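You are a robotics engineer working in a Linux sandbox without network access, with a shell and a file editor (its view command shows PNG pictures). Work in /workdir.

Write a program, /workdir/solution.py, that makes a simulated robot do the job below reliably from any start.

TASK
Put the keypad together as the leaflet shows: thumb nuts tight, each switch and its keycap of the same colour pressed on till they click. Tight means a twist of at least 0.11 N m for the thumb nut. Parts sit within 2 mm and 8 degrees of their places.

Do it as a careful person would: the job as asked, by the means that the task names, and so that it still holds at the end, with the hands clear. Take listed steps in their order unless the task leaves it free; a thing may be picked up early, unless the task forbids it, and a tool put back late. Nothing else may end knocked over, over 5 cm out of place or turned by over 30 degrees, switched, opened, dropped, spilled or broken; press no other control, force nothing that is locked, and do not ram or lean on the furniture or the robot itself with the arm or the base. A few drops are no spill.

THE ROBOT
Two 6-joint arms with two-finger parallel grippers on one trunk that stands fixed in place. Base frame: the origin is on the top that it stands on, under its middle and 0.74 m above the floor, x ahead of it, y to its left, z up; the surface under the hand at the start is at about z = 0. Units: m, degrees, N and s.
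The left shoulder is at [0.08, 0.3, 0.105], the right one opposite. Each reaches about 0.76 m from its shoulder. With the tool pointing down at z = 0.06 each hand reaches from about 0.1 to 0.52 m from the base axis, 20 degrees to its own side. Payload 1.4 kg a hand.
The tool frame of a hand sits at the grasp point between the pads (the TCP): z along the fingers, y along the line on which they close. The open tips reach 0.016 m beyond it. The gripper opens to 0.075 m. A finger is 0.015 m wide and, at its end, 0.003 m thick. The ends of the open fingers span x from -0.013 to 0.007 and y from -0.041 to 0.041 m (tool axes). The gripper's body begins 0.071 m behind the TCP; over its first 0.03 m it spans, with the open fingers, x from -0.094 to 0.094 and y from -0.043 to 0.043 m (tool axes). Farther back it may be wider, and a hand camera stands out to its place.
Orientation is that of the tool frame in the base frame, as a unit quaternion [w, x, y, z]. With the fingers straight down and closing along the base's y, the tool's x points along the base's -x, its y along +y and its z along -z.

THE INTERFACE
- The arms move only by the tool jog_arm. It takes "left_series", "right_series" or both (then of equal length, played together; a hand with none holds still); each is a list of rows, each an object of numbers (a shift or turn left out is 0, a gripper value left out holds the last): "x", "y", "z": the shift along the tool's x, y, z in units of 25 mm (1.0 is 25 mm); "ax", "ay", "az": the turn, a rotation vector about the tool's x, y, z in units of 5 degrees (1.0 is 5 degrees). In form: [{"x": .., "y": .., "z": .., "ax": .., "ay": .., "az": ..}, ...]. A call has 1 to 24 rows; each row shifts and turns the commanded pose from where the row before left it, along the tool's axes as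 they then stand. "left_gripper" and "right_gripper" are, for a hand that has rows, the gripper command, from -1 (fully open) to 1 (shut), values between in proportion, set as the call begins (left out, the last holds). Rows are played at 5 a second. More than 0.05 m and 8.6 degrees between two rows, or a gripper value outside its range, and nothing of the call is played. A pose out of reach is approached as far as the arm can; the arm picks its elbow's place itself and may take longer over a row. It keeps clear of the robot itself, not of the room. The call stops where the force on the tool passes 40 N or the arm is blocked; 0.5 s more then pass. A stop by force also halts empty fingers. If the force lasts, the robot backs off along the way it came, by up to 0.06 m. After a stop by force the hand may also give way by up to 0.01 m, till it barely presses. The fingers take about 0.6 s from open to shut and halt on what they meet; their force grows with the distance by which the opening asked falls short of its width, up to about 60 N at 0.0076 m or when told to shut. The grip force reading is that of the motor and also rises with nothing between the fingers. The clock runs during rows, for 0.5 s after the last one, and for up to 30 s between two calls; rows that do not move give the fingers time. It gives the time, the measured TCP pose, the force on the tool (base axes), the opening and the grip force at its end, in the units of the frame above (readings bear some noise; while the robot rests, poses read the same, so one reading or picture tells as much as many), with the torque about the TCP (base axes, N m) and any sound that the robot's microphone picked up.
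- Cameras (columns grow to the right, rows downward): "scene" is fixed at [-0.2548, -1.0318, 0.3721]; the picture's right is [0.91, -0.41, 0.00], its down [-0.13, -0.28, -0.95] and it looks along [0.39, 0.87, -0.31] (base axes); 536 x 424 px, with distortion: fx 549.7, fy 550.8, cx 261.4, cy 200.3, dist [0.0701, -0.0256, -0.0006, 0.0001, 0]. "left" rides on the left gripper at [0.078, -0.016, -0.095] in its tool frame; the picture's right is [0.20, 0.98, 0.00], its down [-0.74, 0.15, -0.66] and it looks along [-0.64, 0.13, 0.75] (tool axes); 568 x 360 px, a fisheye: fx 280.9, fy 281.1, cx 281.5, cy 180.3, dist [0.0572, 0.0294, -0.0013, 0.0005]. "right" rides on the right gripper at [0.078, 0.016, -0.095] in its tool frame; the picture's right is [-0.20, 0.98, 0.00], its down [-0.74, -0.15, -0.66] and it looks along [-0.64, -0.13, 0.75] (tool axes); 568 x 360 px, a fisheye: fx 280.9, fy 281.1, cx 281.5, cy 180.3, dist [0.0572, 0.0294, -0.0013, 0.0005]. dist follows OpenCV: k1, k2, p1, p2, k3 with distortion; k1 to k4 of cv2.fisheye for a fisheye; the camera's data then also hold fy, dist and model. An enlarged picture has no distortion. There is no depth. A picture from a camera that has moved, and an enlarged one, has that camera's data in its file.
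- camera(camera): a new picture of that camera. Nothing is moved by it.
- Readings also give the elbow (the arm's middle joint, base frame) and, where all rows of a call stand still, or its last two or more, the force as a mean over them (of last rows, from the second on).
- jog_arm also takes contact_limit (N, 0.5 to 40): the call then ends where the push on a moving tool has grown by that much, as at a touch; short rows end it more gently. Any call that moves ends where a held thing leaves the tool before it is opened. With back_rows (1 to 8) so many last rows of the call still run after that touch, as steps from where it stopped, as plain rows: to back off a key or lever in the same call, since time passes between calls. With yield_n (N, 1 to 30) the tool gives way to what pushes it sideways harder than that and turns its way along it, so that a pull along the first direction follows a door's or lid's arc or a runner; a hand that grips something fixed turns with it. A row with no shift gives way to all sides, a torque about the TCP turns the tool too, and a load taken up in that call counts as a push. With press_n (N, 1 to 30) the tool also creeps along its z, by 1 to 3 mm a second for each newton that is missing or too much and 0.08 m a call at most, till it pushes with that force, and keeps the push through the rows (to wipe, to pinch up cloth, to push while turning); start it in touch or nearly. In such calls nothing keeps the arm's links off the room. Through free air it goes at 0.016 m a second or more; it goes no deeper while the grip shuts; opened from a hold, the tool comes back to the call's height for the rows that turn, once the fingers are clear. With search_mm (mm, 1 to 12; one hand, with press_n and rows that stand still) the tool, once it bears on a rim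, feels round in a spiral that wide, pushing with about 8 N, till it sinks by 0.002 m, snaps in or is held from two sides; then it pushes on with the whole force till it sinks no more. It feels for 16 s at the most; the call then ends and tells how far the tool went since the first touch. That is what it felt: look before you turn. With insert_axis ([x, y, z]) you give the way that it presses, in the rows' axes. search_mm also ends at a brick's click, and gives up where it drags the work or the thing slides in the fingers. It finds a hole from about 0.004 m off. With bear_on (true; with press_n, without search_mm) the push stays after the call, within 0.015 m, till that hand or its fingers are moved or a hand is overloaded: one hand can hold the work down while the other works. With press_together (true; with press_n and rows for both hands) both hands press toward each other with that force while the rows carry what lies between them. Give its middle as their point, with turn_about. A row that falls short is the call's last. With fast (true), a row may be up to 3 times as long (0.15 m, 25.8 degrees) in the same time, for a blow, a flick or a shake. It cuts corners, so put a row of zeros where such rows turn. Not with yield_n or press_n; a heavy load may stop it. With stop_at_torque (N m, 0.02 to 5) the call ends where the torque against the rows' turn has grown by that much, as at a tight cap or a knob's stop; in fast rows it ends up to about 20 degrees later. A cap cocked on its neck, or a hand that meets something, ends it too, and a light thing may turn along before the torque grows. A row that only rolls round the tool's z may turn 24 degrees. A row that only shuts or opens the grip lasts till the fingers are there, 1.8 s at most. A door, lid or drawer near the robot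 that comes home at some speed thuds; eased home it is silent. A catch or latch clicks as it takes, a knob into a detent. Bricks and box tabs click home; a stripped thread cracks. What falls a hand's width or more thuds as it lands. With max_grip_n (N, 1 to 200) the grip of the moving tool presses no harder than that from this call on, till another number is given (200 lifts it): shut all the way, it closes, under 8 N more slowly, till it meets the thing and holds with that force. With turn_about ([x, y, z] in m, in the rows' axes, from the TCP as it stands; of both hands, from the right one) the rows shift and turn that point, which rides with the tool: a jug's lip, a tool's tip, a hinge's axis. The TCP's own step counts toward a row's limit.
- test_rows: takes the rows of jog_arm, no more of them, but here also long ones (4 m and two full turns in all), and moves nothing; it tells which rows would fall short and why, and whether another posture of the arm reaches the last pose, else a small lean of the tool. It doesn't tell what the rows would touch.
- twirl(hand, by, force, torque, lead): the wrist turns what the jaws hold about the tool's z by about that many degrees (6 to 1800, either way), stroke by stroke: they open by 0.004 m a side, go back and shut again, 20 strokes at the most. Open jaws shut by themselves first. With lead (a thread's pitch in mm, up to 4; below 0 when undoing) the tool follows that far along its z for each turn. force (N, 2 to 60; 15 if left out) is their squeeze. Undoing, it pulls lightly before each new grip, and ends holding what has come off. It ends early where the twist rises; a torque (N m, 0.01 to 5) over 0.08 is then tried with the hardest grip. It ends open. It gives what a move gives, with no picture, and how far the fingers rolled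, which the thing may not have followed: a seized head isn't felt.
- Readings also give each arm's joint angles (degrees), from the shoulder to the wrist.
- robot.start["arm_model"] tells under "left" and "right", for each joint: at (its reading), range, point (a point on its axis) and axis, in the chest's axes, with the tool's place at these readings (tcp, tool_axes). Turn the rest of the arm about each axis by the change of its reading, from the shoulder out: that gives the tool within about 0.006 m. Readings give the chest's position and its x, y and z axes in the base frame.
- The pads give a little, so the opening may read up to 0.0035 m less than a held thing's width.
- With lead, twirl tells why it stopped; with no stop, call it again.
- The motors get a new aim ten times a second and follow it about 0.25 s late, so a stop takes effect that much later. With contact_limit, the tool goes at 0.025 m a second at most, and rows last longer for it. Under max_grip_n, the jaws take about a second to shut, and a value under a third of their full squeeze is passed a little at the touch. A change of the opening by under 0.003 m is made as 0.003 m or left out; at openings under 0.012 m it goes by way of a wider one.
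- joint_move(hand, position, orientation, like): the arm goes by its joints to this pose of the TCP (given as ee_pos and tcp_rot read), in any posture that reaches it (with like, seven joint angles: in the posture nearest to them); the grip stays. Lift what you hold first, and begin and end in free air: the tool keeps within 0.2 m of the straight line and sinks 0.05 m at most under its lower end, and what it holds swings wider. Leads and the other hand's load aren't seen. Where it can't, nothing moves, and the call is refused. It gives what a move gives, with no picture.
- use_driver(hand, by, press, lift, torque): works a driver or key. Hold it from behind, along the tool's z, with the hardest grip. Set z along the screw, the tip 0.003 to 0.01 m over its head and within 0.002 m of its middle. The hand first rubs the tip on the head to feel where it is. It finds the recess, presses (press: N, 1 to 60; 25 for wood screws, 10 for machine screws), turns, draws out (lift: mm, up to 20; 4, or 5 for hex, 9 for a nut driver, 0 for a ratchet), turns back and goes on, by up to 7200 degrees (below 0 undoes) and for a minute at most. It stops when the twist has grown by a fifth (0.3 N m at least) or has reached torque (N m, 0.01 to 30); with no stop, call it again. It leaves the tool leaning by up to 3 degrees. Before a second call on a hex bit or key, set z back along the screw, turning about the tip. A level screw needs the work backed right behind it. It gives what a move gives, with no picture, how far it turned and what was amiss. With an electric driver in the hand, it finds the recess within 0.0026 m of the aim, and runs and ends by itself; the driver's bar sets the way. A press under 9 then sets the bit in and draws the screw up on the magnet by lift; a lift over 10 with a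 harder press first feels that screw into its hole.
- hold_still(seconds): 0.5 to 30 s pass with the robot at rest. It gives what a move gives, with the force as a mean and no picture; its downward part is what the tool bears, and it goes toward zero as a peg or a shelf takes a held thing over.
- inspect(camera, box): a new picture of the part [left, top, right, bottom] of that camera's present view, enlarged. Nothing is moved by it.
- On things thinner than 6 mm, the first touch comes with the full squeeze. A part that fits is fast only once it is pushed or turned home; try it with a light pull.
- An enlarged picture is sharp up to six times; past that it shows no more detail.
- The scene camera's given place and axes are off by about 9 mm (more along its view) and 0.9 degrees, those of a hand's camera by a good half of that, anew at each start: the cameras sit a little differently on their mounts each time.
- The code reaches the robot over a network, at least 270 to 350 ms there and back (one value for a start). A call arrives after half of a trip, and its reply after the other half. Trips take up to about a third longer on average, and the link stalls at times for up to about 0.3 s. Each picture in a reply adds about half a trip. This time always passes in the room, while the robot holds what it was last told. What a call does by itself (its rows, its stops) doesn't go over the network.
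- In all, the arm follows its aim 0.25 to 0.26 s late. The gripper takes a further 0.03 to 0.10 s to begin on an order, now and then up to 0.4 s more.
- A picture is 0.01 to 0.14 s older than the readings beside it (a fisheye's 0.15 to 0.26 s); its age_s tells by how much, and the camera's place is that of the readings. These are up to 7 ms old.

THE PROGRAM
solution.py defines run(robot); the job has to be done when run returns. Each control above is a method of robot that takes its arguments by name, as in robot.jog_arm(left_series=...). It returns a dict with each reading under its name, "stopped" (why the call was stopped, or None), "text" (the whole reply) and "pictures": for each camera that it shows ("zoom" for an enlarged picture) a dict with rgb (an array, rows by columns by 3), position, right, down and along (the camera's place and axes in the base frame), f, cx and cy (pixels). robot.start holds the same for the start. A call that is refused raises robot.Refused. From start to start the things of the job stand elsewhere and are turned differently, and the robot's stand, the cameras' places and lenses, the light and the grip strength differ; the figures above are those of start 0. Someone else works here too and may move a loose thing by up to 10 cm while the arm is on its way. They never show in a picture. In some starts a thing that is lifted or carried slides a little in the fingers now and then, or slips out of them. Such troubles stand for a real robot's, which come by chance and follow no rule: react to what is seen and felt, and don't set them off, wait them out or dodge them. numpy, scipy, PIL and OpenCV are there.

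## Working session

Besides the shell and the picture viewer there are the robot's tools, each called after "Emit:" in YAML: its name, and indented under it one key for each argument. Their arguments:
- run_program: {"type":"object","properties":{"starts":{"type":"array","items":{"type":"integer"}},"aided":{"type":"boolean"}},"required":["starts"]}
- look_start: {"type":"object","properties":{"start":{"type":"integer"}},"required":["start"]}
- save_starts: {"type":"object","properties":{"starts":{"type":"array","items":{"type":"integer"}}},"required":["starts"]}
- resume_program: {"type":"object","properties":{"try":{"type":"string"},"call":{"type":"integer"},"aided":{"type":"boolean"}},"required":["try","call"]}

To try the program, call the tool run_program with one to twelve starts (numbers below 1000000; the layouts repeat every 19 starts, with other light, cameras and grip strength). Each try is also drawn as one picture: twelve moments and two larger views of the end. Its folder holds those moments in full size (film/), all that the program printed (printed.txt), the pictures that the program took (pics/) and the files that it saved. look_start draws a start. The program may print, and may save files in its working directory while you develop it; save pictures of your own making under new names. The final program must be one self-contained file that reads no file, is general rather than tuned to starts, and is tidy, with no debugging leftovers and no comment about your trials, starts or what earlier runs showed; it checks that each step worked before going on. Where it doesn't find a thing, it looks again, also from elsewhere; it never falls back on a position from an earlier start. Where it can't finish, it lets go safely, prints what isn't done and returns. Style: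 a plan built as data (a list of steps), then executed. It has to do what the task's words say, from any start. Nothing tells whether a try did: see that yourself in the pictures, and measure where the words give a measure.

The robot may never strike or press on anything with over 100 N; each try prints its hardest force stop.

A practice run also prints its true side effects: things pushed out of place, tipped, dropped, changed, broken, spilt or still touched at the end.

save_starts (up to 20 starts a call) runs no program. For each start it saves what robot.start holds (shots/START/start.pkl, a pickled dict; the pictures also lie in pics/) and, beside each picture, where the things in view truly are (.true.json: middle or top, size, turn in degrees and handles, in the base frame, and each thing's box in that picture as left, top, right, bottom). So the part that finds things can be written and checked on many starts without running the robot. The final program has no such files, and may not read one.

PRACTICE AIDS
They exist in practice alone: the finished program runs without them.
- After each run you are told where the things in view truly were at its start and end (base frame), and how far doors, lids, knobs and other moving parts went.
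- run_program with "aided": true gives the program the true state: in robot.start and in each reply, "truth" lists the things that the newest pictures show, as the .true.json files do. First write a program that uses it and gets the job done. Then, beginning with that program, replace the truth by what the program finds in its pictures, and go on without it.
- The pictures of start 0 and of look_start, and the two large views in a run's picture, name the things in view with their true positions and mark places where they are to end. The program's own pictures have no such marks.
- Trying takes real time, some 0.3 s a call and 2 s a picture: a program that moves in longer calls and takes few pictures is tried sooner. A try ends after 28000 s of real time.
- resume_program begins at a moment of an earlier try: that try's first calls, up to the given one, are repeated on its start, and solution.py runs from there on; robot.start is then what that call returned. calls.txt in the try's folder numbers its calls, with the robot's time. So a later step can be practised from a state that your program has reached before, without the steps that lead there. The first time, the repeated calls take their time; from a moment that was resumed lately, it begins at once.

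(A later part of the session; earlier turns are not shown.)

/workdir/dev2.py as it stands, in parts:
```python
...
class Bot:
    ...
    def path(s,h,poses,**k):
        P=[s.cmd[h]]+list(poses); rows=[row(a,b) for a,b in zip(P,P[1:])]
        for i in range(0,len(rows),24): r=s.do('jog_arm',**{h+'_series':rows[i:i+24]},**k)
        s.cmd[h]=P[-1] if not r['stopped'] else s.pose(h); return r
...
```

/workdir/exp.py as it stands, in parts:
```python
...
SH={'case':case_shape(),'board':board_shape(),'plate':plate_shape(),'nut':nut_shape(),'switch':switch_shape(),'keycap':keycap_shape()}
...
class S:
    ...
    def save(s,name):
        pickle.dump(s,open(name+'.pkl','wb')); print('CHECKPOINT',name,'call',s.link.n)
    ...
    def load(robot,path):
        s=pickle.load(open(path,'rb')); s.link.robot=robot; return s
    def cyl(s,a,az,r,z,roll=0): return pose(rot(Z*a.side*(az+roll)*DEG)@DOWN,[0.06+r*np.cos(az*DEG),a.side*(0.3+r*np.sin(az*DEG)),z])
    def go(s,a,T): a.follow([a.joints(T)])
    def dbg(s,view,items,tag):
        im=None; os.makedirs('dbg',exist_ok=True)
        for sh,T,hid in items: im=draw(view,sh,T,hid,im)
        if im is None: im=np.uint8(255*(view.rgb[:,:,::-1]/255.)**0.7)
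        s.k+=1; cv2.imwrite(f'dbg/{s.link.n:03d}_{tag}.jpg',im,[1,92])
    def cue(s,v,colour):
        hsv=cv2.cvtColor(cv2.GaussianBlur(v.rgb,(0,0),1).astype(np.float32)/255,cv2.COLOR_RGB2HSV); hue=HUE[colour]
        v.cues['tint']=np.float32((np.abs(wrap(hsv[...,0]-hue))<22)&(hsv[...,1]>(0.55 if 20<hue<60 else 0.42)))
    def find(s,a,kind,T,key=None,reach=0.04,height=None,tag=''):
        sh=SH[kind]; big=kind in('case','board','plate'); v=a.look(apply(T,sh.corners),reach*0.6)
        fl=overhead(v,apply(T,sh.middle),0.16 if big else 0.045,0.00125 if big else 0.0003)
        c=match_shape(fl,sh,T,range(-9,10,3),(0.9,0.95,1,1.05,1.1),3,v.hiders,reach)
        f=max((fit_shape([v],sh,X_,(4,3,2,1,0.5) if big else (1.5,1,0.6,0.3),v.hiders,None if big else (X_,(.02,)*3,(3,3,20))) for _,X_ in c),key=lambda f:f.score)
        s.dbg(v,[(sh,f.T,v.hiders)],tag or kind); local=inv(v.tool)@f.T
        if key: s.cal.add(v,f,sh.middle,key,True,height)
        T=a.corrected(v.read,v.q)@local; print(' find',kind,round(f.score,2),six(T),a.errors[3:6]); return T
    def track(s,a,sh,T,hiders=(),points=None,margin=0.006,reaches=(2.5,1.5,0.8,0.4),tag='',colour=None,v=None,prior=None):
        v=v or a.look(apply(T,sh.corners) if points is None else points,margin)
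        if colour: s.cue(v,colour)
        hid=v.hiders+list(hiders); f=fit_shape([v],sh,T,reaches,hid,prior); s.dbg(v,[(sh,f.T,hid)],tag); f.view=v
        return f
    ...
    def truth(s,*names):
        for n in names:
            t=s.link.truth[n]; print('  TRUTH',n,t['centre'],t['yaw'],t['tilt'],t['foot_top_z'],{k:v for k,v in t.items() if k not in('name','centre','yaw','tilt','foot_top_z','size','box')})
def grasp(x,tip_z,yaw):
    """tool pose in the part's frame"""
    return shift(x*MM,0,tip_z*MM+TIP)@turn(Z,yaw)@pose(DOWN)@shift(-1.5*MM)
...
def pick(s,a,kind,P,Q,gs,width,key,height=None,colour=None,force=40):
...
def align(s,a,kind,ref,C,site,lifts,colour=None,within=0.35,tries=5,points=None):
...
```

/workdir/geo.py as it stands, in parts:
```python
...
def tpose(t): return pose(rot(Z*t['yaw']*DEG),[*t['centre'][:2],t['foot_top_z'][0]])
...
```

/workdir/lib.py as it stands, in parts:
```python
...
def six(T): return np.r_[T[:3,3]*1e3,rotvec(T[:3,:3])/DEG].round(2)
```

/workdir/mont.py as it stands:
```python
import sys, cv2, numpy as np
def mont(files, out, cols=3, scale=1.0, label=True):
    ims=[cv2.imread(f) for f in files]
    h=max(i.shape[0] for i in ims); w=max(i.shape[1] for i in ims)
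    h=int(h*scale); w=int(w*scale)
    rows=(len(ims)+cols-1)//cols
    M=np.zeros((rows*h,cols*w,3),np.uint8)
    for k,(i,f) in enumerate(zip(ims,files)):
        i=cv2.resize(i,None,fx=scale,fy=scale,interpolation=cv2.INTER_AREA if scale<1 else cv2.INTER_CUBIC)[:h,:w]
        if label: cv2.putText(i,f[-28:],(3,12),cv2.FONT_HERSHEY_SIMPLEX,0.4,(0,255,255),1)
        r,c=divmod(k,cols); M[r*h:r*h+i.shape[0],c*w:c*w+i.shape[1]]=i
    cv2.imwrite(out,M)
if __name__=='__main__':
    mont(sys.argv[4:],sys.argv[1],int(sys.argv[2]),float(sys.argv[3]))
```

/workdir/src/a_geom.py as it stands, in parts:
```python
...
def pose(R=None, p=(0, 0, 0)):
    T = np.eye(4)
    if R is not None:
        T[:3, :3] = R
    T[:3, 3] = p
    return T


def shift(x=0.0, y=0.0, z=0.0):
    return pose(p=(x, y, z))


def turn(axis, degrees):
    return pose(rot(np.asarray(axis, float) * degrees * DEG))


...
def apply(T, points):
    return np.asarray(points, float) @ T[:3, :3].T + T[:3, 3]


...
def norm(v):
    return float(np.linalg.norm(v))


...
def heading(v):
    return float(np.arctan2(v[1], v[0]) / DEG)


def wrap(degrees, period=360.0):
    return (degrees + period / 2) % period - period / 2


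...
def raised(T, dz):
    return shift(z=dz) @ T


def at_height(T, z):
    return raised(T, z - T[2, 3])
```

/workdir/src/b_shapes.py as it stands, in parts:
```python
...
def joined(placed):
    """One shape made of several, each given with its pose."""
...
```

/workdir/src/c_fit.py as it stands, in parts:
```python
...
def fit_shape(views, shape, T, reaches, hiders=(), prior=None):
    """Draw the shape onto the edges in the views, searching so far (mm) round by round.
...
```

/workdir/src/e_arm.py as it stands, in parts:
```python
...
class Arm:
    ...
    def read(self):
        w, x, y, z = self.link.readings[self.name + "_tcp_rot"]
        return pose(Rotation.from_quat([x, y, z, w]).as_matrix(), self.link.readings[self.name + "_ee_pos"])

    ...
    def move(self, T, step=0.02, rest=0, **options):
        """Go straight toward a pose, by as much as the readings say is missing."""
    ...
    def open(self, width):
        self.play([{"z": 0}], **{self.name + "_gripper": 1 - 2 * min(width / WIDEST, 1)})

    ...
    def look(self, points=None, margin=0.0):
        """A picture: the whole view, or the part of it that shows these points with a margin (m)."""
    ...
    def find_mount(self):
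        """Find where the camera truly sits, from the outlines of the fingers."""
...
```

```bash
cd /workdir && cat src/e_arm.py lib.py exp.py solution.py
```

```text
# ---------------------------------------------------------------- the arms

class Trouble(Exception):
    """A step went wrong in a way that may be mended by trying again."""


DOWN = np.diag([-1.0, 1, -1])
WIDEST = 0.075
TIP = 0.016

# What the readings miss, as a mean and a spread: the joints' zeros (degrees), the sag of five joints,
# a turn (degrees) and a shift (mm) of the arm's foot, and a turn and a shift of the hand.
ERROR_MEAN = np.array([0, 0.2, 0.3, -1, 0, 0, 0.15, -0.08, 0.71, 0.83, 1.26, 0, -1.45, 0,
                       0, 0, 0, 0, 0, 0, 0, 0, 0])
ERROR_SPREAD = np.array([0.35, 0.3, 0.3, 3.5, 2.5, 3, 0.03, 0.06, 0.1, 0.1, 0.3, 0.25, 0.2, 0.25,
                         4, 4, 2, 0.2, 0.2, 0.5, 1.5, 0.8, 0.6])


def eye_of(picture):
    axes = np.transpose([picture["right"], picture["down"], picture["along"]])
    return pose(Rotation.from_matrix(axes).as_matrix(), picture["position"])


def row_between(A, B):
    step = inv(A) @ B
    values = np.r_[step[:3, 3] / 0.025, rotvec(step[:3, :3]) / DEG / 5]
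    return dict(zip(("x", "y", "z", "ax", "ay", "az"), values.tolist()))


class Link:
    """The robot, and its newest readings."""

    def __init__(self, robot):
        self.robot, self.readings = robot, dict(robot.start)

    def call(self, control, **arguments):
        try:
            reply = getattr(self.robot, control)(**arguments)
        except self.robot.Refused as refusal:
            raise Trouble(f"{control} was refused: {refusal}") from None
        self.readings.update(reply)
        return reply


class Arm:
    """One arm. Its poses are corrected for what the readings miss, unless they are called read."""

    def __init__(self, link, name):
        start = link.robot.start
        self.link, self.name, self.side = link, name, 1 if name == "left" else -1
        self.chain = Chain(start["arm_model"][name], np.array(start["chest position"]))
        self.lens = {key: value for key, value in start["pictures"][name].items() if key != "rgb"}
        self.size = np.array(start["pictures"][name]["rgb"].shape[1::-1])
        self.stated_mount = self.mount = inv(self.read) @ eye_of(self.lens)
        self.errors, self._at_start = ERROR_MEAN.copy(), 0.0
        self._at_start = self.leverage(self.chain.at)[:3, :14]
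        self.part = self.grip = None

    # ---- readings

    @property
    def read(self):
        w, x, y, z = self.link.readings[self.name + "_tcp_rot"]
        return pose(Rotation.from_quat([x, y, z, w]).as_matrix(), self.link.readings[self.name + "_ee_pos"])

    @property
    def q(self):
        return np.array(self.link.readings[self.name + "_joint angles"])[JOINTS]

    @property
    def opening(self):
        return self.link.readings[self.name + "_grip_width"]

    @property
    def pose(self):
        return self.corrected(self.read, self.q)

    def leverage(self, q):
        """How each of the errors shifts and turns the tool at these joint angles."""
        T, points, axes = self.chain.frames(q)
        p, R, same, none = T[:3, 3], T[:3, :3], np.eye(3), np.zeros((3, 3))
        joints = np.vstack([np.cross(axes, p - points).T, axes.T]) * DEG
        load = 10 * (np.cross(apply(T, (-0.03, 0, -0.09)) - points, -Z) * axes).sum(1)
        columns = np.hstack([joints, (joints * load)[:, 1:],
                             np.vstack([np.cross(same, p - self.chain.foot).T, same]) * DEG,
                             np.vstack([same, none]) * MM, np.vstack([none, R]) * DEG, np.vstack([R, none]) * MM])
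        columns[:3, :14] -= self._at_start
        return columns

    def corrected(self, read, q):
        error = self.leverage(q) @ self.errors
        return pose(rot(error[3:]) @ read[:3, :3], read[:3, 3] + error[:3])

    def to_read(self, T, q):
        """What the readings are when the tool is at T, with the joints near q."""
        error = self.leverage(q) @ self.errors
        return pose(rot(-error[3:]) @ T[:3, :3], T[:3, 3] - error[:3])

    def joints(self, T, margin=3.0):
        """Joint angles that bring the tool to T, or None."""
        q = self.chain.solve(T, margin - 12)
        for last in (margin - 3, margin):
            q = q if q is None else self.chain.solve(self.to_read(T, q), last)
        return q

    # ---- motion

    def play(self, rows, **options):
        """Play rows; tells why they were stopped, if they were."""
        for first in range(0, len(rows), 24):
            reply = self.link.call("jog_arm", **{self.name + "_series": rows[first:first + 24]}, **options)
            if reply["stopped"]:
                return reply["stopped"]
        return None

    def move(self, T, step=0.02, rest=0, **options):
        """Go straight toward a pose, by as much as the readings say is missing."""
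        start, q = self.read, self.joints(T, -3)
        if q is None:
            raise Trouble("a pose is out of reach")
        goal = self.to_read(T, q)
        distance, degrees = gap(start, goal)
        count = int(max(distance / step, degrees / 6)) + 1
        poses = [blend(start, goal, k / count) for k in range(count + 1)]
        return self.play([row_between(*pair) for pair in zip(poses, poses[1:])] + [{"z": 0}] * rest, **options)

    def settle(self, T, within=0.5 * MM, tries=4, **options):
        """Go to a pose and mend what the joints' friction leaves over."""
        for _ in range(tries):
            stopped = self.move(T, **options)
            distance, degrees = gap(self.pose, T)
            if stopped or distance < within and degrees < within / MM:
                return stopped
        return None

    def follow(self, postures):
        """Go by the joints through these postures."""
        poses, step = [self.chain.forward(self.q)], 0.03 if self.part else 0.045
        for a, b in zip([self.q] + postures, postures):
            for count in itertools.count(int(np.abs(b - a).max() / 12) + 1):
                leg = [self.chain.forward(a + (b - a) * k / count) for k in range(count + 1)]
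                if np.all(np.max([gap(*pair) for pair in zip(leg, leg[1:])], 0) < (step, 8.4)):
                    break
            poses += leg[1:]
        stopped = self.play([row_between(*pair) for pair in zip(poses, poses[1:])])
        if stopped:
            raise Trouble(f"the {self.name} arm was stopped: {stopped}")

    def open(self, width):
        self.play([{"z": 0}], **{self.name + "_gripper": 1 - 2 * min(width / WIDEST, 1)})

    def shut(self, force):
        self.play([{"z": 0}] * 2, max_grip_n=force, **{self.name + "_gripper": 1})

    # ---- the hand's camera

    def camera(self, T=None):
        return View(self.lens, (self.pose if T is None else T) @ self.mount)

    def look(self, points=None, margin=0.0):
        """A picture: the whole view, or the part of it that shows these points with a margin (m)."""
        if points is None:
            picture = self.link.call("camera", camera=self.name)["pictures"][self.name]
        else:
            camera, points = self.camera(), np.atleast_2d(points)
            pixels = camera.project(points).clip(0, self.size)
            half = np.ptp(pixels, axis=0).max() / 2 + margin * camera.scale(points.mean(0))
            half = int(np.clip(half, 47, self.size[1] // 2))
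            middle = ((pixels.min(0) + pixels.max(0)) / 2).clip(half, self.size - half).astype(int)
            box = [*(middle - half).tolist(), *(middle + half).tolist()]
            picture = self.link.call("inspect", camera=self.name, box=box)["pictures"]["zoom"]
        read = eye_of(picture) @ inv(self.stated_mount)
        view = View(picture, self.corrected(read, self.q) @ self.mount)
        view.arm, view.read, view.q, view.tool = self, read, self.q, view.eye @ inv(self.mount)
        view.hiders = [(jaws(round(self.opening / MM)), view.tool)]
        return view

    def find_mount(self):
        """Find where the camera truly sits, from the outlines of the fingers."""
        self.open(0.07)
        views = [self.look(apply(self.pose, (0, y, 0.006)), 0.024) for y in (-0.035, 0.035)]
        for view in views:
            view.eye = self.stated_mount
        shape, prior = jaws(round(self.opening / MM, 1)), (np.eye(4), (0.008,) * 3, (0.4,) * 3)
        fits = [fit_shape(views, shape, shift(d * MM, y * MM, d * MM), (5, 3, 1.5, 0.8, 0.4), prior=prior)
                for y in (-5, 0, 5) for d in (-6, 0, 6)]
        best = max(fits, key=lambda fit: fit.score)
        if best.score > 0.35:
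            self.mount = inv(best.T) @ self.stated_mount
        return best.score > 0.35


class Calibration:
    """Learns both arms' errors from things that are seen more than once, lie level or at a known height."""

    def __init__(self, arms):
        self.arms, self.sightings, self.places = arms, [], {}

    def add(self, view, fit, middle, key, level=False, height=None):
        """A fit of the thing known as key, whose middle and height are given in its own frame."""
        to_tool = inv(view.tool)
        point, R = apply(fit.T, middle), to_tool[:3, :3]
        self.places.setdefault(key, point)
        spread = R @ (4 * fit.cov[:3, :3] + np.eye(3) * (0.8 * MM) ** 2) @ R.T
        tilt = np.sqrt(2 * np.trace(fit.cov[3:5, 3:5]) + (0.3 * DEG) ** 2) if level else np.inf
        self.sightings.append((view.arm, view.read, view.arm.leverage(view.q), key, apply(to_tool, point),
                               R @ fit.T[:3, 2], np.linalg.inv(np.linalg.cholesky(spread)), tilt,
                               None if height is None else height + middle[2]))
        for _ in range(2):
            self._adjust()

    def _adjust(self):
        count = len(ERROR_MEAN)
        spot = {key: 2 * count + 3 * k for k, key in enumerate(self.places)}
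        H = np.diag(np.r_[np.tile(ERROR_SPREAD ** -2, 2), np.ones(3 * len(spot))])
        g = np.zeros(len(H))
        g[:2 * count] = np.concatenate([(ERROR_MEAN - arm.errors) / ERROR_SPREAD ** 2 for arm in self.arms])
        for arm, read, leverage, key, point, up, whiten, tilt, height in self.sightings:
            error = leverage @ arm.errors
            R = rot(error[3:]) @ read[:3, :3]
            lever, up, whiten = R @ point, R @ up, whiten @ R.T
            place, moves = read[:3, 3] + error[:3] + lever, leverage[:3] + np.cross(leverage[3:].T, lever).T
            J, miss = np.zeros((6, count + 3)), np.zeros(6)
            J[:3], miss[:3] = whiten @ np.c_[moves, -np.eye(3)], whiten @ (self.places[key] - place)
            J[3:5, :count], miss[3:5] = np.cross(leverage[3:].T, up).T[:2] / tilt, -up[:2] / tilt
            if height is not None:
                J[5, :count], miss[5] = moves[2] / MM, (height - place[2]) / MM
            trust = 1 / (1 + np.repeat([norm(miss[:3]), norm(miss[3:5]), miss[5]], (3, 2, 1)) ** 2 / 9)
            index = np.r_[self.arms.index(arm) * count + np.arange(count), spot[key] + np.arange(3)]
            H[np.ix_(index, index)] += J.T @ (J * trust[:, None])
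            g[index] += J.T @ (trust * miss)
        step = np.linalg.solve(H, g)
        for k, arm in enumerate(self.arms):
            arm.errors += step[k * count:(k + 1) * count]
        for key, first in spot.items():
            self.places[key] = self.places[key] + step[first:first + 3]
"""dev: all of src + debugging helpers"""
import pickle,glob,os,sys,time
for _f in sorted(glob.glob('/workdir/src/*.py')): exec(compile(open(_f).read(),_f,'exec'))
np.set_printoptions(precision=2,suppress=True,linewidth=200)
def draw(view,shape,T,hiders=(),im=None,col=(0,255,255),s=1):
    if im is None:
        im=view.rgb[:,:,::-1].copy(); im=cv2.resize(np.uint8(255*(im/255.)**0.7),None,fx=s,fy=s,interpolation=cv2.INTER_CUBIC)
    i,o=visible_edges(view,shape,T,hiders)
    for u in view.project(apply(T,shape.points[i])):
        u=(u+0.5)*s-0.5; cv2.circle(im,(int(round(u[0]*16)),int(round(u[1]*16))),8,col,-1,cv2.LINE_AA,4)
    return im
def grid(ims,cols,out,scale=1):
    h=max(i.shape[0] for i in ims); w=max(i.shape[1] for i in ims); rows=(len(ims)+cols-1)//cols
    M=np.zeros((rows*h,cols*w,3),np.uint8)
    for k,i in enumerate(ims):
        r,c=divmod(k,cols); M[r*h:r*h+i.shape[0],c*w:c*w+i.shape[1]]=i
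    if scale!=1: M=cv2.resize(M,None,fx=scale,fy=scale,interpolation=cv2.INTER_AREA)
    cv2.imwrite(out,M)
def crop(im,u,half,s=1):
    u=np.int32(np.array(u)*s); h=int(half*s); p=cv2.copyMakeBorder(im,h,h,h,h,cv2.BORDER_CONSTANT)
    u=np.clip(u,0,np.array(im.shape[1::-1])); return p[u[1]:u[1]+2*h,u[0]:u[0]+2*h]
def load(run):
    L=pickle.load(open(run+'/log.pkl','rb'))
    for p in L[1]: p['rgb']=cv2.imdecode(p['rgb'],1)
    return L
def tpose(t): return pose(rot(Z*t['yaw']*DEG),[*t['centre'][:2],t['foot_top_z'][0]])
def six(T): return np.r_[T[:3,3]*1e3,rotvec(T[:3,:3])/DEG].round(2)
from lib import *
import lib
SH={'case':case_shape(),'board':board_shape(),'plate':plate_shape(),'nut':nut_shape(),'switch':switch_shape(),'keycap':keycap_shape()}
HUE=dict(red=0,orange=24,yellow=48,green=135,blue=222,purple=278,brass=38)
class DevLink(Link):
    def __init__(s,robot): super().__init__(robot); s.n=0; s.truth={}; s.note(robot.start); s.verbose=False
    def note(s,r):
        for t in r.get('truth') or []:
            k=t['name']
            if k=='thumb nut':
                near=[n for n in s.truth if n.startswith('nut') and norm(np.subtract(s.truth[n]['centre'],t['centre']))<0.03]
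                k=near[0] if near else 'nut%d'%len([n for n in s.truth if n.startswith('nut')])
            s.truth[k]=t
    def call(s,control,**k):
        r=super().call(control,**k); s.n+=1; s.note(r)
        extra=[l for l in r['text'].split('\n') if not l.startswith(('t:','left_','right_','chest','left joints','right joints','truth')) and 'its own' not in l]
        if extra or r['stopped']: print('   [%d %s]'%(s.n,control),r['stopped'],extra)
        return r
    def __getstate__(s): return {k:v for k,v in s.__dict__.items() if k!='robot'}
class S:
    def __init__(s,robot):
        s.link=DevLink(robot); s.L,s.R=s.arms=[Arm(s.link,n) for n in('left','right')]; s.cal=Calibration(s.arms); s.k=0; s.rel={}
    def save(s,name):
        pickle.dump(s,open(name+'.pkl','wb')); print('CHECKPOINT',name,'call',s.link.n)
    @staticmethod
    def load(robot,path):
        s=pickle.load(open(path,'rb')); s.link.robot=robot; return s
    def cyl(s,a,az,r,z,roll=0): return pose(rot(Z*a.side*(az+roll)*DEG)@DOWN,[0.06+r*np.cos(az*DEG),a.side*(0.3+r*np.sin(az*DEG)),z])
    def go(s,a,T): a.follow([a.joints(T)])
    def dbg(s,view,items,tag):
        im=None; os.makedirs('dbg',exist_ok=True)
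        for sh,T,hid in items: im=draw(view,sh,T,hid,im)
        if im is None: im=np.uint8(255*(view.rgb[:,:,::-1]/255.)**0.7)
        s.k+=1; cv2.imwrite(f'dbg/{s.link.n:03d}_{tag}.jpg',im,[1,92])
    def cue(s,v,colour):
        hsv=cv2.cvtColor(cv2.GaussianBlur(v.rgb,(0,0),1).astype(np.float32)/255,cv2.COLOR_RGB2HSV); hue=HUE[colour]
        v.cues['tint']=np.float32((np.abs(wrap(hsv[...,0]-hue))<22)&(hsv[...,1]>(0.55 if 20<hue<60 else 0.42)))
    def find(s,a,kind,T,key=None,reach=0.04,height=None,tag=''):
        sh=SH[kind]; big=kind in('case','board','plate'); v=a.look(apply(T,sh.corners),reach*0.6)
        fl=overhead(v,apply(T,sh.middle),0.16 if big else 0.045,0.00125 if big else 0.0003)
        c=match_shape(fl,sh,T,range(-9,10,3),(0.9,0.95,1,1.05,1.1),3,v.hiders,reach)
        f=max((fit_shape([v],sh,X_,(4,3,2,1,0.5) if big else (1.5,1,0.6,0.3),v.hiders,None if big else (X_,(.02,)*3,(3,3,20))) for _,X_ in c),key=lambda f:f.score)
        s.dbg(v,[(sh,f.T,v.hiders)],tag or kind); local=inv(v.tool)@f.T
        if key: s.cal.add(v,f,sh.middle,key,True,height)
        T=a.corrected(v.read,v.q)@local; print(' find',kind,round(f.score,2),six(T),a.errors[3:6]); return T
    def track(s,a,sh,T,hiders=(),points=None,margin=0.006,reaches=(2.5,1.5,0.8,0.4),tag='',colour=None,v=None,prior=None):
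        v=v or a.look(apply(T,sh.corners) if points is None else points,margin)
        if colour: s.cue(v,colour)
        hid=v.hiders+list(hiders); f=fit_shape([v],sh,T,reaches,hid,prior); s.dbg(v,[(sh,f.T,hid)],tag); f.view=v
        return f
    def show(s,a,msg=''):
        r=s.link.readings; n=a.name
        print(' ',msg,'pose',(a.pose[:3,3]*1e3).round(1),'F',r[n+'_ft_force'],'T',r[n+'_torque'],'w',r[n+'_grip_width'],r[n+'_gripper_force'])
    def truth(s,*names):
        for n in names:
            t=s.link.truth[n]; print('  TRUTH',n,t['centre'],t['yaw'],t['tilt'],t['foot_top_z'],{k:v for k,v in t.items() if k not in('name','centre','yaw','tilt','foot_top_z','size','box')})
def grasp(x,tip_z,yaw):
    """tool pose in the part's frame"""
    return shift(x*MM,0,tip_z*MM+TIP)@turn(Z,yaw)@pose(DOWN)@shift(-1.5*MM)
def choose(a,P,Q,gs):
    def slack(g):
        qs=[a.joints(T@g) for T in (P,raised(P,0.04),Q,raised(Q,0.03))]
        return -1e3 if any(q is None for q in qs) else -max(abs(q[5]) for q in qs)
    g=max(gs,key=slack); assert slack(g)>-1e3; return g
def pick(s,a,kind,P,Q,gs,width,key,height=None,colour=None,force=40):
    sh=SH[kind]; g=choose(a,P,Q,gs); a.open(0.075)
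    s.go(a,raised(P@g,0.045)); P=s.find(a,kind,P,key,height=height)
    a.settle(raised(P@g,0.02),1*MM); a.open(width+0.012)
    f=s.track(a,sh,P,tag='pre',colour=colour); P=f.T; print(' pre',round(f.score,2),six(P))
    a.move(raised(P@g,0.006)); a.settle(P@g); s.show(a,'down'); print('  err',six(inv(P@g)@a.pose))
    a.shut(force); s.show(a,'shut'); a.move(raised(a.pose,0.025)); s.show(a,'up')
    f=s.track(a,sh,a.pose@inv(g),tag='held',colour=colour); a.grip=inv(f.view.tool)@f.T; a.part=kind
    print(' held',round(f.score,2),six(g@a.grip)); return g
def align(s,a,kind,ref,C,site,lifts,colour=None,within=0.35,tries=5,points=None):
    sh=SH[kind]
    for lift in lifts:
        for k in range(tries):
            a.settle(raised(C@site,lift)@inv(a.grip),tries=3,within=0.4*MM)
            H=a.pose@a.grip
            f=s.track(a,ref,C,[(sh,H)],tag='ref',points=None if points is None else apply(C,points)); C=f.T
            g=s.track(a,sh,H,tag='held',colour=colour,v=f.view if kind in('board','plate') else None,reaches=(1.5,0.8,0.4)); a.grip=inv(g.view.tool)@g.T
            e=six(inv(C@site)@f.view.tool@a.grip); print(' align',lift,round(f.score,2),round(g.score,2),e,'C',six(C))
            if lift>0.01 or norm(e[:2])<within and norm(e[3:])<(0.5 if kind in('board','plate') else 1.5): break
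    return C
def descend(s,a,T,heights):
    for h in heights:
        a.move(raised(T,h*MM)); print('  h',h,'err',six(inv(T@a.grip)@a.pose@a.grip),'F',s.link.readings[a.name+'_ft_force'])
import sys; sys.path.insert(0,'/workdir')
from exp import *
def run(robot):
    s=S(robot); L,R=s.arms; tr=s.link.truth
    for a in s.arms: s.go(a,s.cyl(a,0,0.24,0.14)); print(a.find_mount(),six(a.stated_mount@inv(a.mount))); a.open(0.075)
    C=tpose(tr['keypad case']); B=raised(tpose(tr['circuit board']),0.003); P=tpose(tr['switch plate'])
    for a in s.arms:
        s.go(a,s.cyl(a,-25,0.27,0.14,-90)); C=s.find(a,'case',C,'case',height=0)
        s.go(a,s.cyl(a,0,0.24,0.14))
    site=shift(z=13.3*MM)
    g=pick(s,L,'board',B,C@site,[grasp(x,-1.2,y) for x in(-14,14) for y in (0,180)],0.03,'board')
    s.truth('circuit board'); s.save('c1')
    L.move(at_height(L.pose,0.075)); s.go(L,raised(C@site,0.03)@inv(L.grip))
    C=align(s,L,'board',SH['case'],C,site,(0.025,0.004)); s.save('c2')
    descend(s,L,C@site@inv(L.grip),(2,1,0,-1,-2))
    f=s.track(L,SH['case'],C,[(SH['board'],L.pose@L.grip)],tag='ref'); g=s.track(L,SH['board'],L.pose@L.grip,tag='held',v=f.view); print(six(inv(f.T)@g.T))
    L.move(C@site@inv(L.grip)); L.open(0.04); L.move(raised(L.pose,0.03)); L.open(0.075); L.part=None
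    f=s.track(L,SH['case'],C,[(SH['board'],C@site)],tag='ref'); g=s.track(L,SH['board'],f.T@site,tag='after',v=f.view); print('board in case',six(inv(f.T)@g.T),g.score); s.truth('circuit board','keypad case')
    C=f.T; s.rel['board']=inv(f.T)@g.T
    s.go(L,s.cyl(L,0,0.24,0.14)); s.C=C; s.save('c3')
    site=shift(z=16.15*MM); ref=joined([(SH['case'],np.eye(4)),(SH['board'],s.rel['board'])])
    if abs(wrap(heading(P[:3,0])-heading(C[:3,0])))>90: P=P@turn(Z,180)
    g=pick(s,R,'plate',P,C@site,[grasp(0,-1.5,y) for y in (0,180)],0.034,'plate',height=0.014)
    R.move(at_height(R.pose,0.075)); s.go(R,raised(C@site,0.035)@inv(R.grip))
    C=align(s,R,'plate',ref,C,site,(0.03,0.0155,0.0155)); s.C=C; s.save('c4')
    descend(s,R,C@site@inv(R.grip),(14,12.5,11,9,6,3,0,-1.5))
    f=s.track(R,ref,C,[(SH['plate'],R.pose@R.grip)],tag='ref'); g=s.track(R,SH['plate'],R.pose@R.grip,tag='held',v=f.view); print(six(inv(f.T)@g.T))
    R.open(0.044); R.move(raised(R.pose,0.03)); R.open(0.075); R.part=None
    f=s.track(R,ref,C,[(SH['plate'],C@site)],tag='ref'); g=s.track(R,SH['plate'],f.T@site,tag='after',v=f.view); print('plate in case',six(inv(f.T)@g.T),g.score); s.truth('switch plate','keypad case')
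    s.C=f.T; s.rel['plate']=inv(f.T)@g.T; s.go(R,s.cyl(R,0,0.24,0.14)); s.save('c5')
```

View /workdir/start0/pics/000_scene.png

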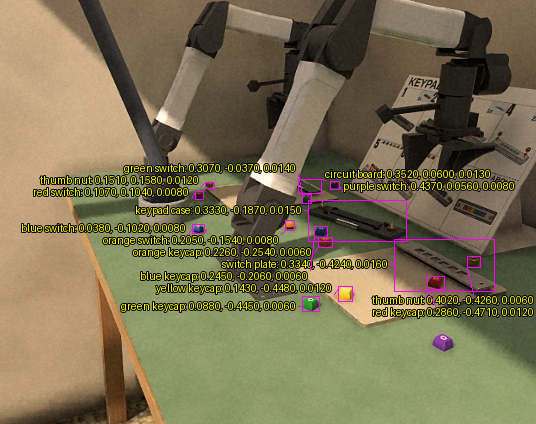

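```bash
cd /workdir && rm fits.pkl; ls runs runs/010_start2 runs/010_start2/dbg; cat runs/010_start2/printed.txt | cut -c1-220 | head -70; python3 -c "
import json
t=json.load(open('shots/2/pics/000_scene.true.json'))
for x in (t if isinstance(t,list) else t['things']): print(x)
"
```

```text
runs:
002_start12
003_start13
004_start13
005_start13
006_start8
007_start8
008_start10
008_start12
008_start15
008_start2
008_start4
008_start5
009_start10
009_start13
009_start16
009_start2
010_start2

runs/010_start2:
c1.pkl
c2.pkl
c3.pkl
c4.pkl
c5.pkl
calls.txt
dbg
film
film.png
pics
printed.txt
solution.py

runs/010_start2/dbg:
012_case.jpg
015_case.jpg
019_board.jpg
022_pre.jpg
030_held.jpg
036_held.jpg
036_ref.jpg
040_held.jpg
040_ref.jpg
044_held.jpg
044_ref.jpg
048_held.jpg
048_ref.jpg
052_held.jpg
052_ref.jpg
056_held.jpg
056_ref.jpg
062_held.jpg
062_ref.jpg
067_after.jpg
067_ref.jpg
071_plate.jpg
074_pre.jpg
079_held.jpg
085_held.jpg
085_ref.jpg
089_held.jpg
089_ref.jpg
093_held.jpg
093_ref.jpg
102_held.jpg
102_ref.jpg
106_after.jpg
106_ref.jpg
True [-6.29  2.4  -6.5  -0.05 -0.12 -0.49]
True [  2.13  -1.89 -10.12   0.02  -0.04   0.18]
 find case 0.85 [302.08  73.22  -0.43  -0.1   -0.28 -90.24] [0.02 0.27 0.05]
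 find case 0.8 [300.23  69.49  -0.05   0.12  -0.09 -90.64] [ 2.98 -0.95 -0.24]
 find board 0.91 [396.98 344.25  13.86   0.2    0.11 -96.19] [-0.08  0.2  -1.06]
 pre 0.9 [397.65 344.32  14.55   0.32  -0.09 -96.03]
  down pose [395.4 328.   28.7] F [-1.1, 0.5, -0.1] T [0.01, -0.01, 0.02] w 0.042 0.0
  err [-0.95 -0.48  0.58  0.19  0.1   0.13]
  shut pose [395.5 327.5  28.9] F [-1.7, 0.0, 0.0] T [0.01, 0.01, -0.01] w 0.029 37.0
  up pose [395.  327.9  50.7] F [-0.5, -0.5, -2.0] T [0.02, -0.02, -0.01] w 0.029 36.3
 held 0.9 [ 2.18 -0.13  0.48  0.35 -0.09  0.08]
  TRUTH circuit board [0.397, 0.342, 0.035] -95.0 0 [0.032, 0.037] {}
CHECKPOINT c1 call 30
 align 0.025 0.53 0.64 [ 2.71 -1.98 30.63  5.8   3.06  0.91] C [301.64  68.14  -7.23  -4.64   0.34 -91.31]
 align 0.004 0.73 0.52 [ 1.44  0.54  5.29 -7.   -1.15 -0.38] C [303.09  68.14  -5.07  -2.48  -2.01 -90.72]
 align 0.004 0.74 0.53 [ 3.66 -0.23  4.22 -3.83 -1.26  0.43] C [304.31  69.22  -3.72  -1.23  -1.65 -90.88]
 align 0.004 0.7 0.52 [ 6.42  0.03  5.14 -0.63 -2.57  0.55] C [305.21  69.23  -5.71  -1.46  -2.2  -90.99]
 align 0.004 0.7 0.5 [ 6.64  0.55  7.14 -2.65 -1.5   0.3 ] C [305.4   69.17  -8.17  -2.35  -2.61 -91.01]
 align 0.004 0.56 0.44 [ 4.7   1.95  7.34 -9.45  0.26  0.41] C [305.33  68.94  -9.33   0.62  -5.55 -90.98]
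CHECKPOINT c2 call 56
  h 2 err [ 4.28  2.6   6.28  0.8  -0.83 -1.19] F [-12.2, -9.5, 25.8]
  h 1 err [ 3.81  2.43  5.9   0.63 -0.67 -1.08] F [-15.7, -8.8, 29.2]
  h 0 err [ 3.58  2.4   5.51  0.63 -0.67 -1.08] F [-14.7, -12.1, 33.0]
   [60 jog_arm] stopped in row 1 (left hand): the force on the tool passed its limit at 43 N (the readings are from after the stop); the commanded pose is now the measured one ['stops so far: 1, the hardest at 43 N', 'st
  h -1 err [13.54  3.47 12.27  0.61 -3.02 -1.73] F [-2.2, 0.6, 3.1]
   [61 jog_arm] None ['stops so far: 1, the hardest at 43 N']
  h -2 err [12.69  3.58 11.52  1.12 -2.42 -1.2 ] F [-4.3, -0.5, 11.8]
[10.36  3.08 24.52 -5.14  0.38  0.05]
   [63 jog_arm] None ['stops so far: 1, the hardest at 43 N']
   [64 jog_arm] None ['stops so far: 1, the hardest at 43 N']
   [65 jog_arm] None ['stops so far: 1, the hardest at 43 N']
   [66 jog_arm] None ['stops so far: 1, the hardest at 43 N']
board in case [ -0.39   0.82  17.1  -10.52   1.46   0.15] 0.18296580152455605
  TRUTH circuit board [0.343, 0.078, 0.006] -83.0 13 [-0.002, 0.014] {}
  TRUTH keypad case [0.3, 0.07, 0.015] -90.0 0 [0.0, 0.03] {}
   [68 jog_arm] None ['stops so far: 1, the hardest at 43 N']
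CHECKPOINT c3 call 68
   [69 jog_arm] None ['stops so far: 1, the hardest at 43 N']
   [70 jog_arm] None ['stops so far: 1, the hardest at 43 N']
 find plate 0.89 [ 346.47 -175.85   12.72   -0.11    0.28  -92.54] [ 3.14 -0.48 -0.62]
   [72 jog_arm] None ['stops so far: 1, the hardest at 43 N']
   [73 jog_arm] None ['stops so far: 1, the hardest at 43 N']
 pre 0.85 [ 346.44 -175.84   13.07   -0.46    0.46  -92.6 ]
   [75 jog_arm] None ['stops so far: 1, the hardest at 43 N']
   [76 jog_arm] None ['stops so far: 1, the hardest at 43 N']
  down pose [ 347.  -174.3   27.7] F [0.1, 0.4, 0.9] T [0.0, -0.01, 0.0] w 0.046 0.1
  err [-0.03 -0.3  -0.14  0.08  0.13 -0.06]
   [77 jog_arm] None ['stops so far: 1, the hardest at 43 N']
  shut pose [ 345.7 -174.5   26.1] F [-0.4, 0.8, -0.1] T [-0.03, -0.04, -0.01] w 0.0335 36.0
   [78 jog_arm] None ['stops so far: 1, the hardest at 43 N']
  up pose [ 345.7 -175.8   47.1] F [0.1, 0.5, -0.5] T [0.01, -0.01, 0.0] w 0.0335 36.3
 held 0.81 [ 1.57  0.03  1.87 -0.21  0.23 -0.03]
   [80 jog_arm] None ['stops so far: 1, the hardest at 43 N']
   [81 jog_arm] None ['stops so far: 1, the hardest at 43 N']
   [82 jog_arm] None ['stops so far: 1, the hardest at 43 N']
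   [83 jog_arm] None ['stops so far: 1, the hardest at 43 N']
   [84 jog_arm] None ['stops so far: 1, the hardest at 43 N']
 align 0.03 0.44 0.83 [ 0.52  3.86  8.24 -5.58 -2.8  -0.15] C [305.92  70.46  10.17  11.38 -11.8  -90.22]
   [86 jog_arm] None ['stops so far: 1, the hardest at 43 N']
   [87 jog_arm] None ['stops so far: 1, the hardest at 43 N']
   [88 jog_arm] None ['stops so far: 1, the hardest at 43 N']
 align 0.0155 0.25 0.82 [-2.8   2.27 -5.21 -8.15 -1.81  0.11] C [303.68  69.55  31.19  19.63 -16.76 -89.32]
   [90 jog_arm] None ['stops so far: 1, the hardest at 43 N']
   [91 jog_arm] None ['stops so far: 1, the hardest at 43 N']
   [92 jog_arm] None ['stops so far: 1, the hardest at 43 N']
 align 0.0155 0.2 0.75 [ -3.56  -3.28 -22.8  -15.22   2.06  -0.12] C [295.1   66.45  67.53  30.56 -30.42 -87.64]
CHECKPOINT c4 call 93
   [94 jog_arm] None ['stops so far: 1, the hardest at 43 N']
  h 14 err [-1.7   8.19 10.6  -0.11 -0.16  0.25] F [0.6, 4.3, 1.0]
   [95 jog_arm] None ['stops so far: 1, the hardest at 43 N']
{'name': 'keypad case', 'centre': [0.3, 0.07, 0.015], 'size': [0.204, 0.054, 0.03], 'yaw': -90.0, 'tilt': 0, 'foot_top_z': [0.0, 0.03], 'box': [163, 156, 265, 209]}
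{'name': 'circuit board', 'centre': [0.397, 0.344, 0.013], 'size': [0.126, 0.034, 0.005], 'yaw': -95.0, 'tilt': 0, 'foot_top_z': [0.011, 0.016], 'box': [42, 163, 103, 188]}
{'name': 'switch plate', 'centre': [0.347, -0.177, 0.016], 'size': [0.194, 0.034, 0.004], 'yaw': -92.0, 'tilt': 0, 'foot_top_z': [0.014, 0.018], 'box': [275, 107, 369, 146]}
{'name': 'thumb nut', 'centre': [0.249, 0.201, 0.006], 'size': [0.018, 0.018, 0.012], 'yaw': -30.0, 'tilt': 0, 'foot_top_z': [0.0, 0.012], 'box': [154, 220, 164, 229]}
{'name': 'thumb nut', 'centre': [0.364, -0.013, 0.006], 'size': [0.018, 0.018, 0.012], 'yaw': -152.0, 'tilt': 0, 'foot_top_z': [0.0, 0.012], 'box': [240, 138, 249, 147]}
{'name': 'orange switch', 'centre': [0.449, 0.172, 0.008], 'size': [0.016, 0.016, 0.016], 'yaw': -173.0, 'tilt': 0, 'foot_top_z': [0.0, 0.016], 'box': [143, 125, 153, 134]}
{'name': 'yellow switch', 'centre': [0.159, 0.279, 0.006], 'size': [0.016, 0.016, 0.016], 'yaw': -13.0, 'tilt': 114, 'foot_top_z': [-0.004, 0.017], 'box': [127, 274, 137, 283]}
{'name': 'green switch', 'centre': [0.39, 0.436, 0.014], 'size': [0.016, 0.016, 0.016], 'yaw': -4.0, 'tilt': 0, 'foot_top_z': [0.006, 0.022]}
{'name': 'blue switch', 'centre': [0.29, 0.214, 0.008], 'size': [0.016, 0.016, 0.016], 'yaw': -134.0, 'tilt': 0, 'foot_top_z': [0.0, 0.016], 'box': [143, 202, 153, 212]}
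{'name': 'purple switch', 'centre': [0.107, 0.112, 0.008], 'size': [0.016, 0.016, 0.016], 'yaw': -5.0, 'tilt': 0, 'foot_top_z': [0.0, 0.016], 'box': [215, 275, 224, 285]}
{'name': 'red keycap', 'centre': [0.432, -0.024, 0.006], 'size': [0.018, 0.018, 0.012], 'yaw': 157.0, 'tilt': 0, 'foot_top_z': [0.0, 0.012], 'box': [235, 107, 245, 117]}
{'name': 'orange keycap', 'centre': [0.338, -0.312, 0.006], 'size': [0.018, 0.018, 0.012], 'yaw': 57.0, 'tilt': 0, 'foot_top_z': [0.0, 0.012], 'box': [379, 109, 389, 120]}
{'name': 'yellow keycap', 'centre': [0.244, 0.037, 0.006], 'size': [0.018, 0.018, 0.012], 'yaw': -173.0, 'tilt': 0, 'foot_top_z': [0.0, 0.012], 'box': [232, 199, 243, 210]}
{'name': 'green keycap', 'centre': [0.202, -0.254, 0.012], 'size': [0.018, 0.018, 0.012], 'yaw': -58.0, 'tilt': 0, 'foot_top_z': [0.006, 0.018], 'box': [373, 177, 385, 188]}
{'name': 'blue keycap', 'centre': [0.132, -0.122, 0.01], 'size': [0.018, 0.018, 0.012], 'yaw': 120.0, 'tilt': 19, 'foot_top_z': [0.0, 0.019], 'box': [322, 227, 335, 239]}
{'name': 'purple keycap', 'centre': [0.166, -0.017, 0.006], 'size': [0.018, 0.018, 0.012], 'yaw': 84.0, 'tilt': 0, 'foot_top_z': [0.0, 0.012], 'box': [268, 228, 278, 238]}
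```

```bash
cd /workdir && python3 mont.py v/a.png 3 0.8 runs/010_start2/dbg/{012_case,022_pre,030_held,036_held,036_ref,079_held}.jpg
```

```text
(no output)
```

View /workdir/v/a.png

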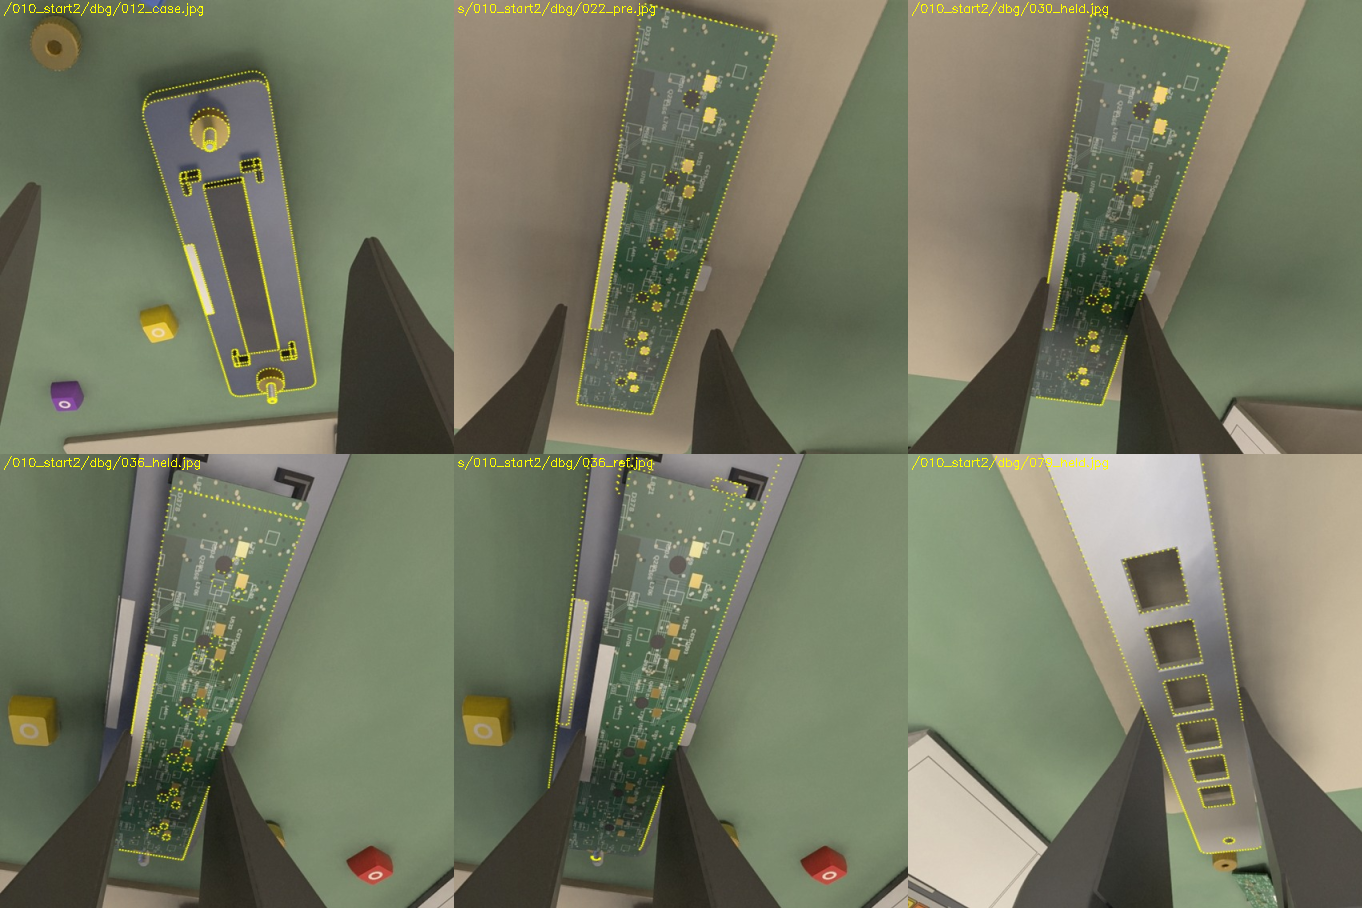

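```bash
cd /workdir && python3 - <<'E'
import re
s=open('exp.py').read()
s=s.replace("and 'its own' not in l]","and 'its own' not in l and 'stops so far' not in l]")
i=s.index("def align(")
s=s[:i]+'''def sight(s,a,ref,C,points=None,margin=0.006,tight=False,tag='ref',extra=(),colour=None):
    before=a.pose; v=a.look(apply(C,ref.corners if points is None else points),margin)
    hid=v.hiders+list(extra)+([(SH[a.part],v.tool@a.grip)] if a.part else [])
    pr=(C,(1*MM,1*MM,0.4*MM),(0.2,0.2,0.4)) if tight else (C,(3*MM,3*MM,1.5*MM),(0.4,0.4,1))
    f=fit_shape([v],ref,C,(1.2,0.8,0.4) if tight else (3,2,1,0.5),hid,pr); f.view=v; items=[(ref,f.T,hid)]
    msg=''
    if a.part:
        if colour: s.cue(v,colour)
        H=v.tool@a.grip; g=fit_shape([v],SH[a.part],H,(0.8,0.4),v.hiders,(H,(0.3*MM,)*3,(0.3,)*3)); items.append((SH[a.part],g.T,v.hiders))
        msg=f'held {g.score:.2f} {six(inv(H)@g.T)}'
        if g.score>0.6: a.grip=inv(v.tool)@g.T
    s.dbg(v,items,tag); print(f' sight {f.score:.2f} n{f.seen:.0f} dC',six(inv(C)@f.T),msg,'creep %.1f'%(gap(before,v.tool)[0]/MM)); return f
def steer(s,a,T,within=0.35,tries=8):
    for k in range(tries):
        a.move(T,rest=1); e=six(inv(T@a.grip)@a.pose@a.grip)
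        if norm(e[:2])<within and abs(e[2])<1.2: break
    print('  steer',k+1,e)
def descend(s,a,T,heights):
    for h in heights:
        a.move(raised(T,h*MM)); print('  h',h,'err',six(inv(T@a.grip)@a.pose@a.grip),'F',s.link.readings[a.name+'_ft_force'])
'''
open('exp.py','w').write(s)
E
cat > solution.py <<'E'
import sys; sys.path.insert(0,'/workdir')
from exp import *
def run(robot):
    s=S(robot); L,R=s.arms; tr=s.link.truth; case=SH['case']
    for a in s.arms: s.go(a,s.cyl(a,0,0.24,0.14)); print(a.find_mount(),six(a.stated_mount@inv(a.mount))); a.open(0.075)
    C=tpose(tr['keypad case']); B=raised(tpose(tr['circuit board']),0.003); P=tpose(tr['switch plate'])
    for a in s.arms:
        s.go(a,s.cyl(a,-25,0.27,0.14,-90)); C=s.find(a,'case',C,'case',height=0)
        s.go(a,s.cyl(a,0,0.24,0.14))
    site=shift(z=13.3*MM)
    g=pick(s,L,'board',B,C@site,[grasp(-30,-1.2,0),grasp(30,-1.2,180)],0.03,'board')
    L.move(at_height(L.pose,0.075)); s.go(L,raised(C@site@shift(y=-0.045),0.025)@inv(L.grip))
    C=sight(s,L,case,C).T
    L.move(raised(C@site,0.02)@inv(L.grip)); C=sight(s,L,case,C,tight=True).T
    for k in range(2):
        steer(s,L,raised(C@site,0.0035)@inv(L.grip)); C=sight(s,L,case,C,tight=True).T
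    s.C=C; s.save('c2')
    descend(s,L,C@site@inv(L.grip),(2,1,0,-1))
    f=sight(s,L,case,C,tight=True); C=f.T; print(six(inv(C)@f.view.tool@L.grip))
    L.open(0.04); L.part=None; L.move(raised(L.pose,0.03)); L.open(0.075)
    f=sight(s,L,case,C,extra=[(SH['board'],C@site)]); g=s.track(L,SH['board'],f.T@site,tag='after',v=f.view); print('board in case',six(inv(f.T)@g.T),g.score); s.truth('circuit board','keypad case')
    C=f.T; s.rel['board']=inv(f.T)@g.T
    s.go(L,s.cyl(L,0,0.24,0.14)); s.C=C; s.save('c3')
    site=shift(z=16.15*MM); ref=joined([(case,np.eye(4)),(SH['board'],s.rel['board'])])
    if abs(wrap(heading(P[:3,0])-heading(C[:3,0])))>90: P=P@turn(Z,180)
    g=pick(s,R,'plate',P,C@site,[grasp(-30,-1.5,0),grasp(30,-1.5,180)],0.034,'plate',height=0.014)
    R.move(at_height(R.pose,0.075)); s.go(R,raised(C@site@shift(y=-0.045),0.025)@inv(R.grip))
    C=sight(s,R,ref,C).T
    for k in range(2):
        steer(s,R,raised(C@site,0.016)@inv(R.grip)); C=sight(s,R,ref,C,tight=True).T
    s.C=C; s.save('c4')
    descend(s,R,C@site@inv(R.grip),(14,12.5,11,9,6,3,0,-1.5))
    f=sight(s,R,ref,C,tight=True); C=f.T; print(six(inv(C)@f.view.tool@R.grip))
    R.open(0.044); R.part=None; R.move(raised(R.pose,0.03)); R.open(0.075)
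    f=sight(s,R,ref,C,extra=[(SH['plate'],C@site)]); g=s.track(R,SH['plate'],f.T@site,tag='after',v=f.view); print('plate in case',six(inv(f.T)@g.T),g.score); s.truth('switch plate','keypad case')
    s.C=f.T; s.rel['plate']=inv(f.T)@g.T; s.go(R,s.cyl(R,0,0.24,0.14)); s.save('c5')
E
```

```text
(no output)
```

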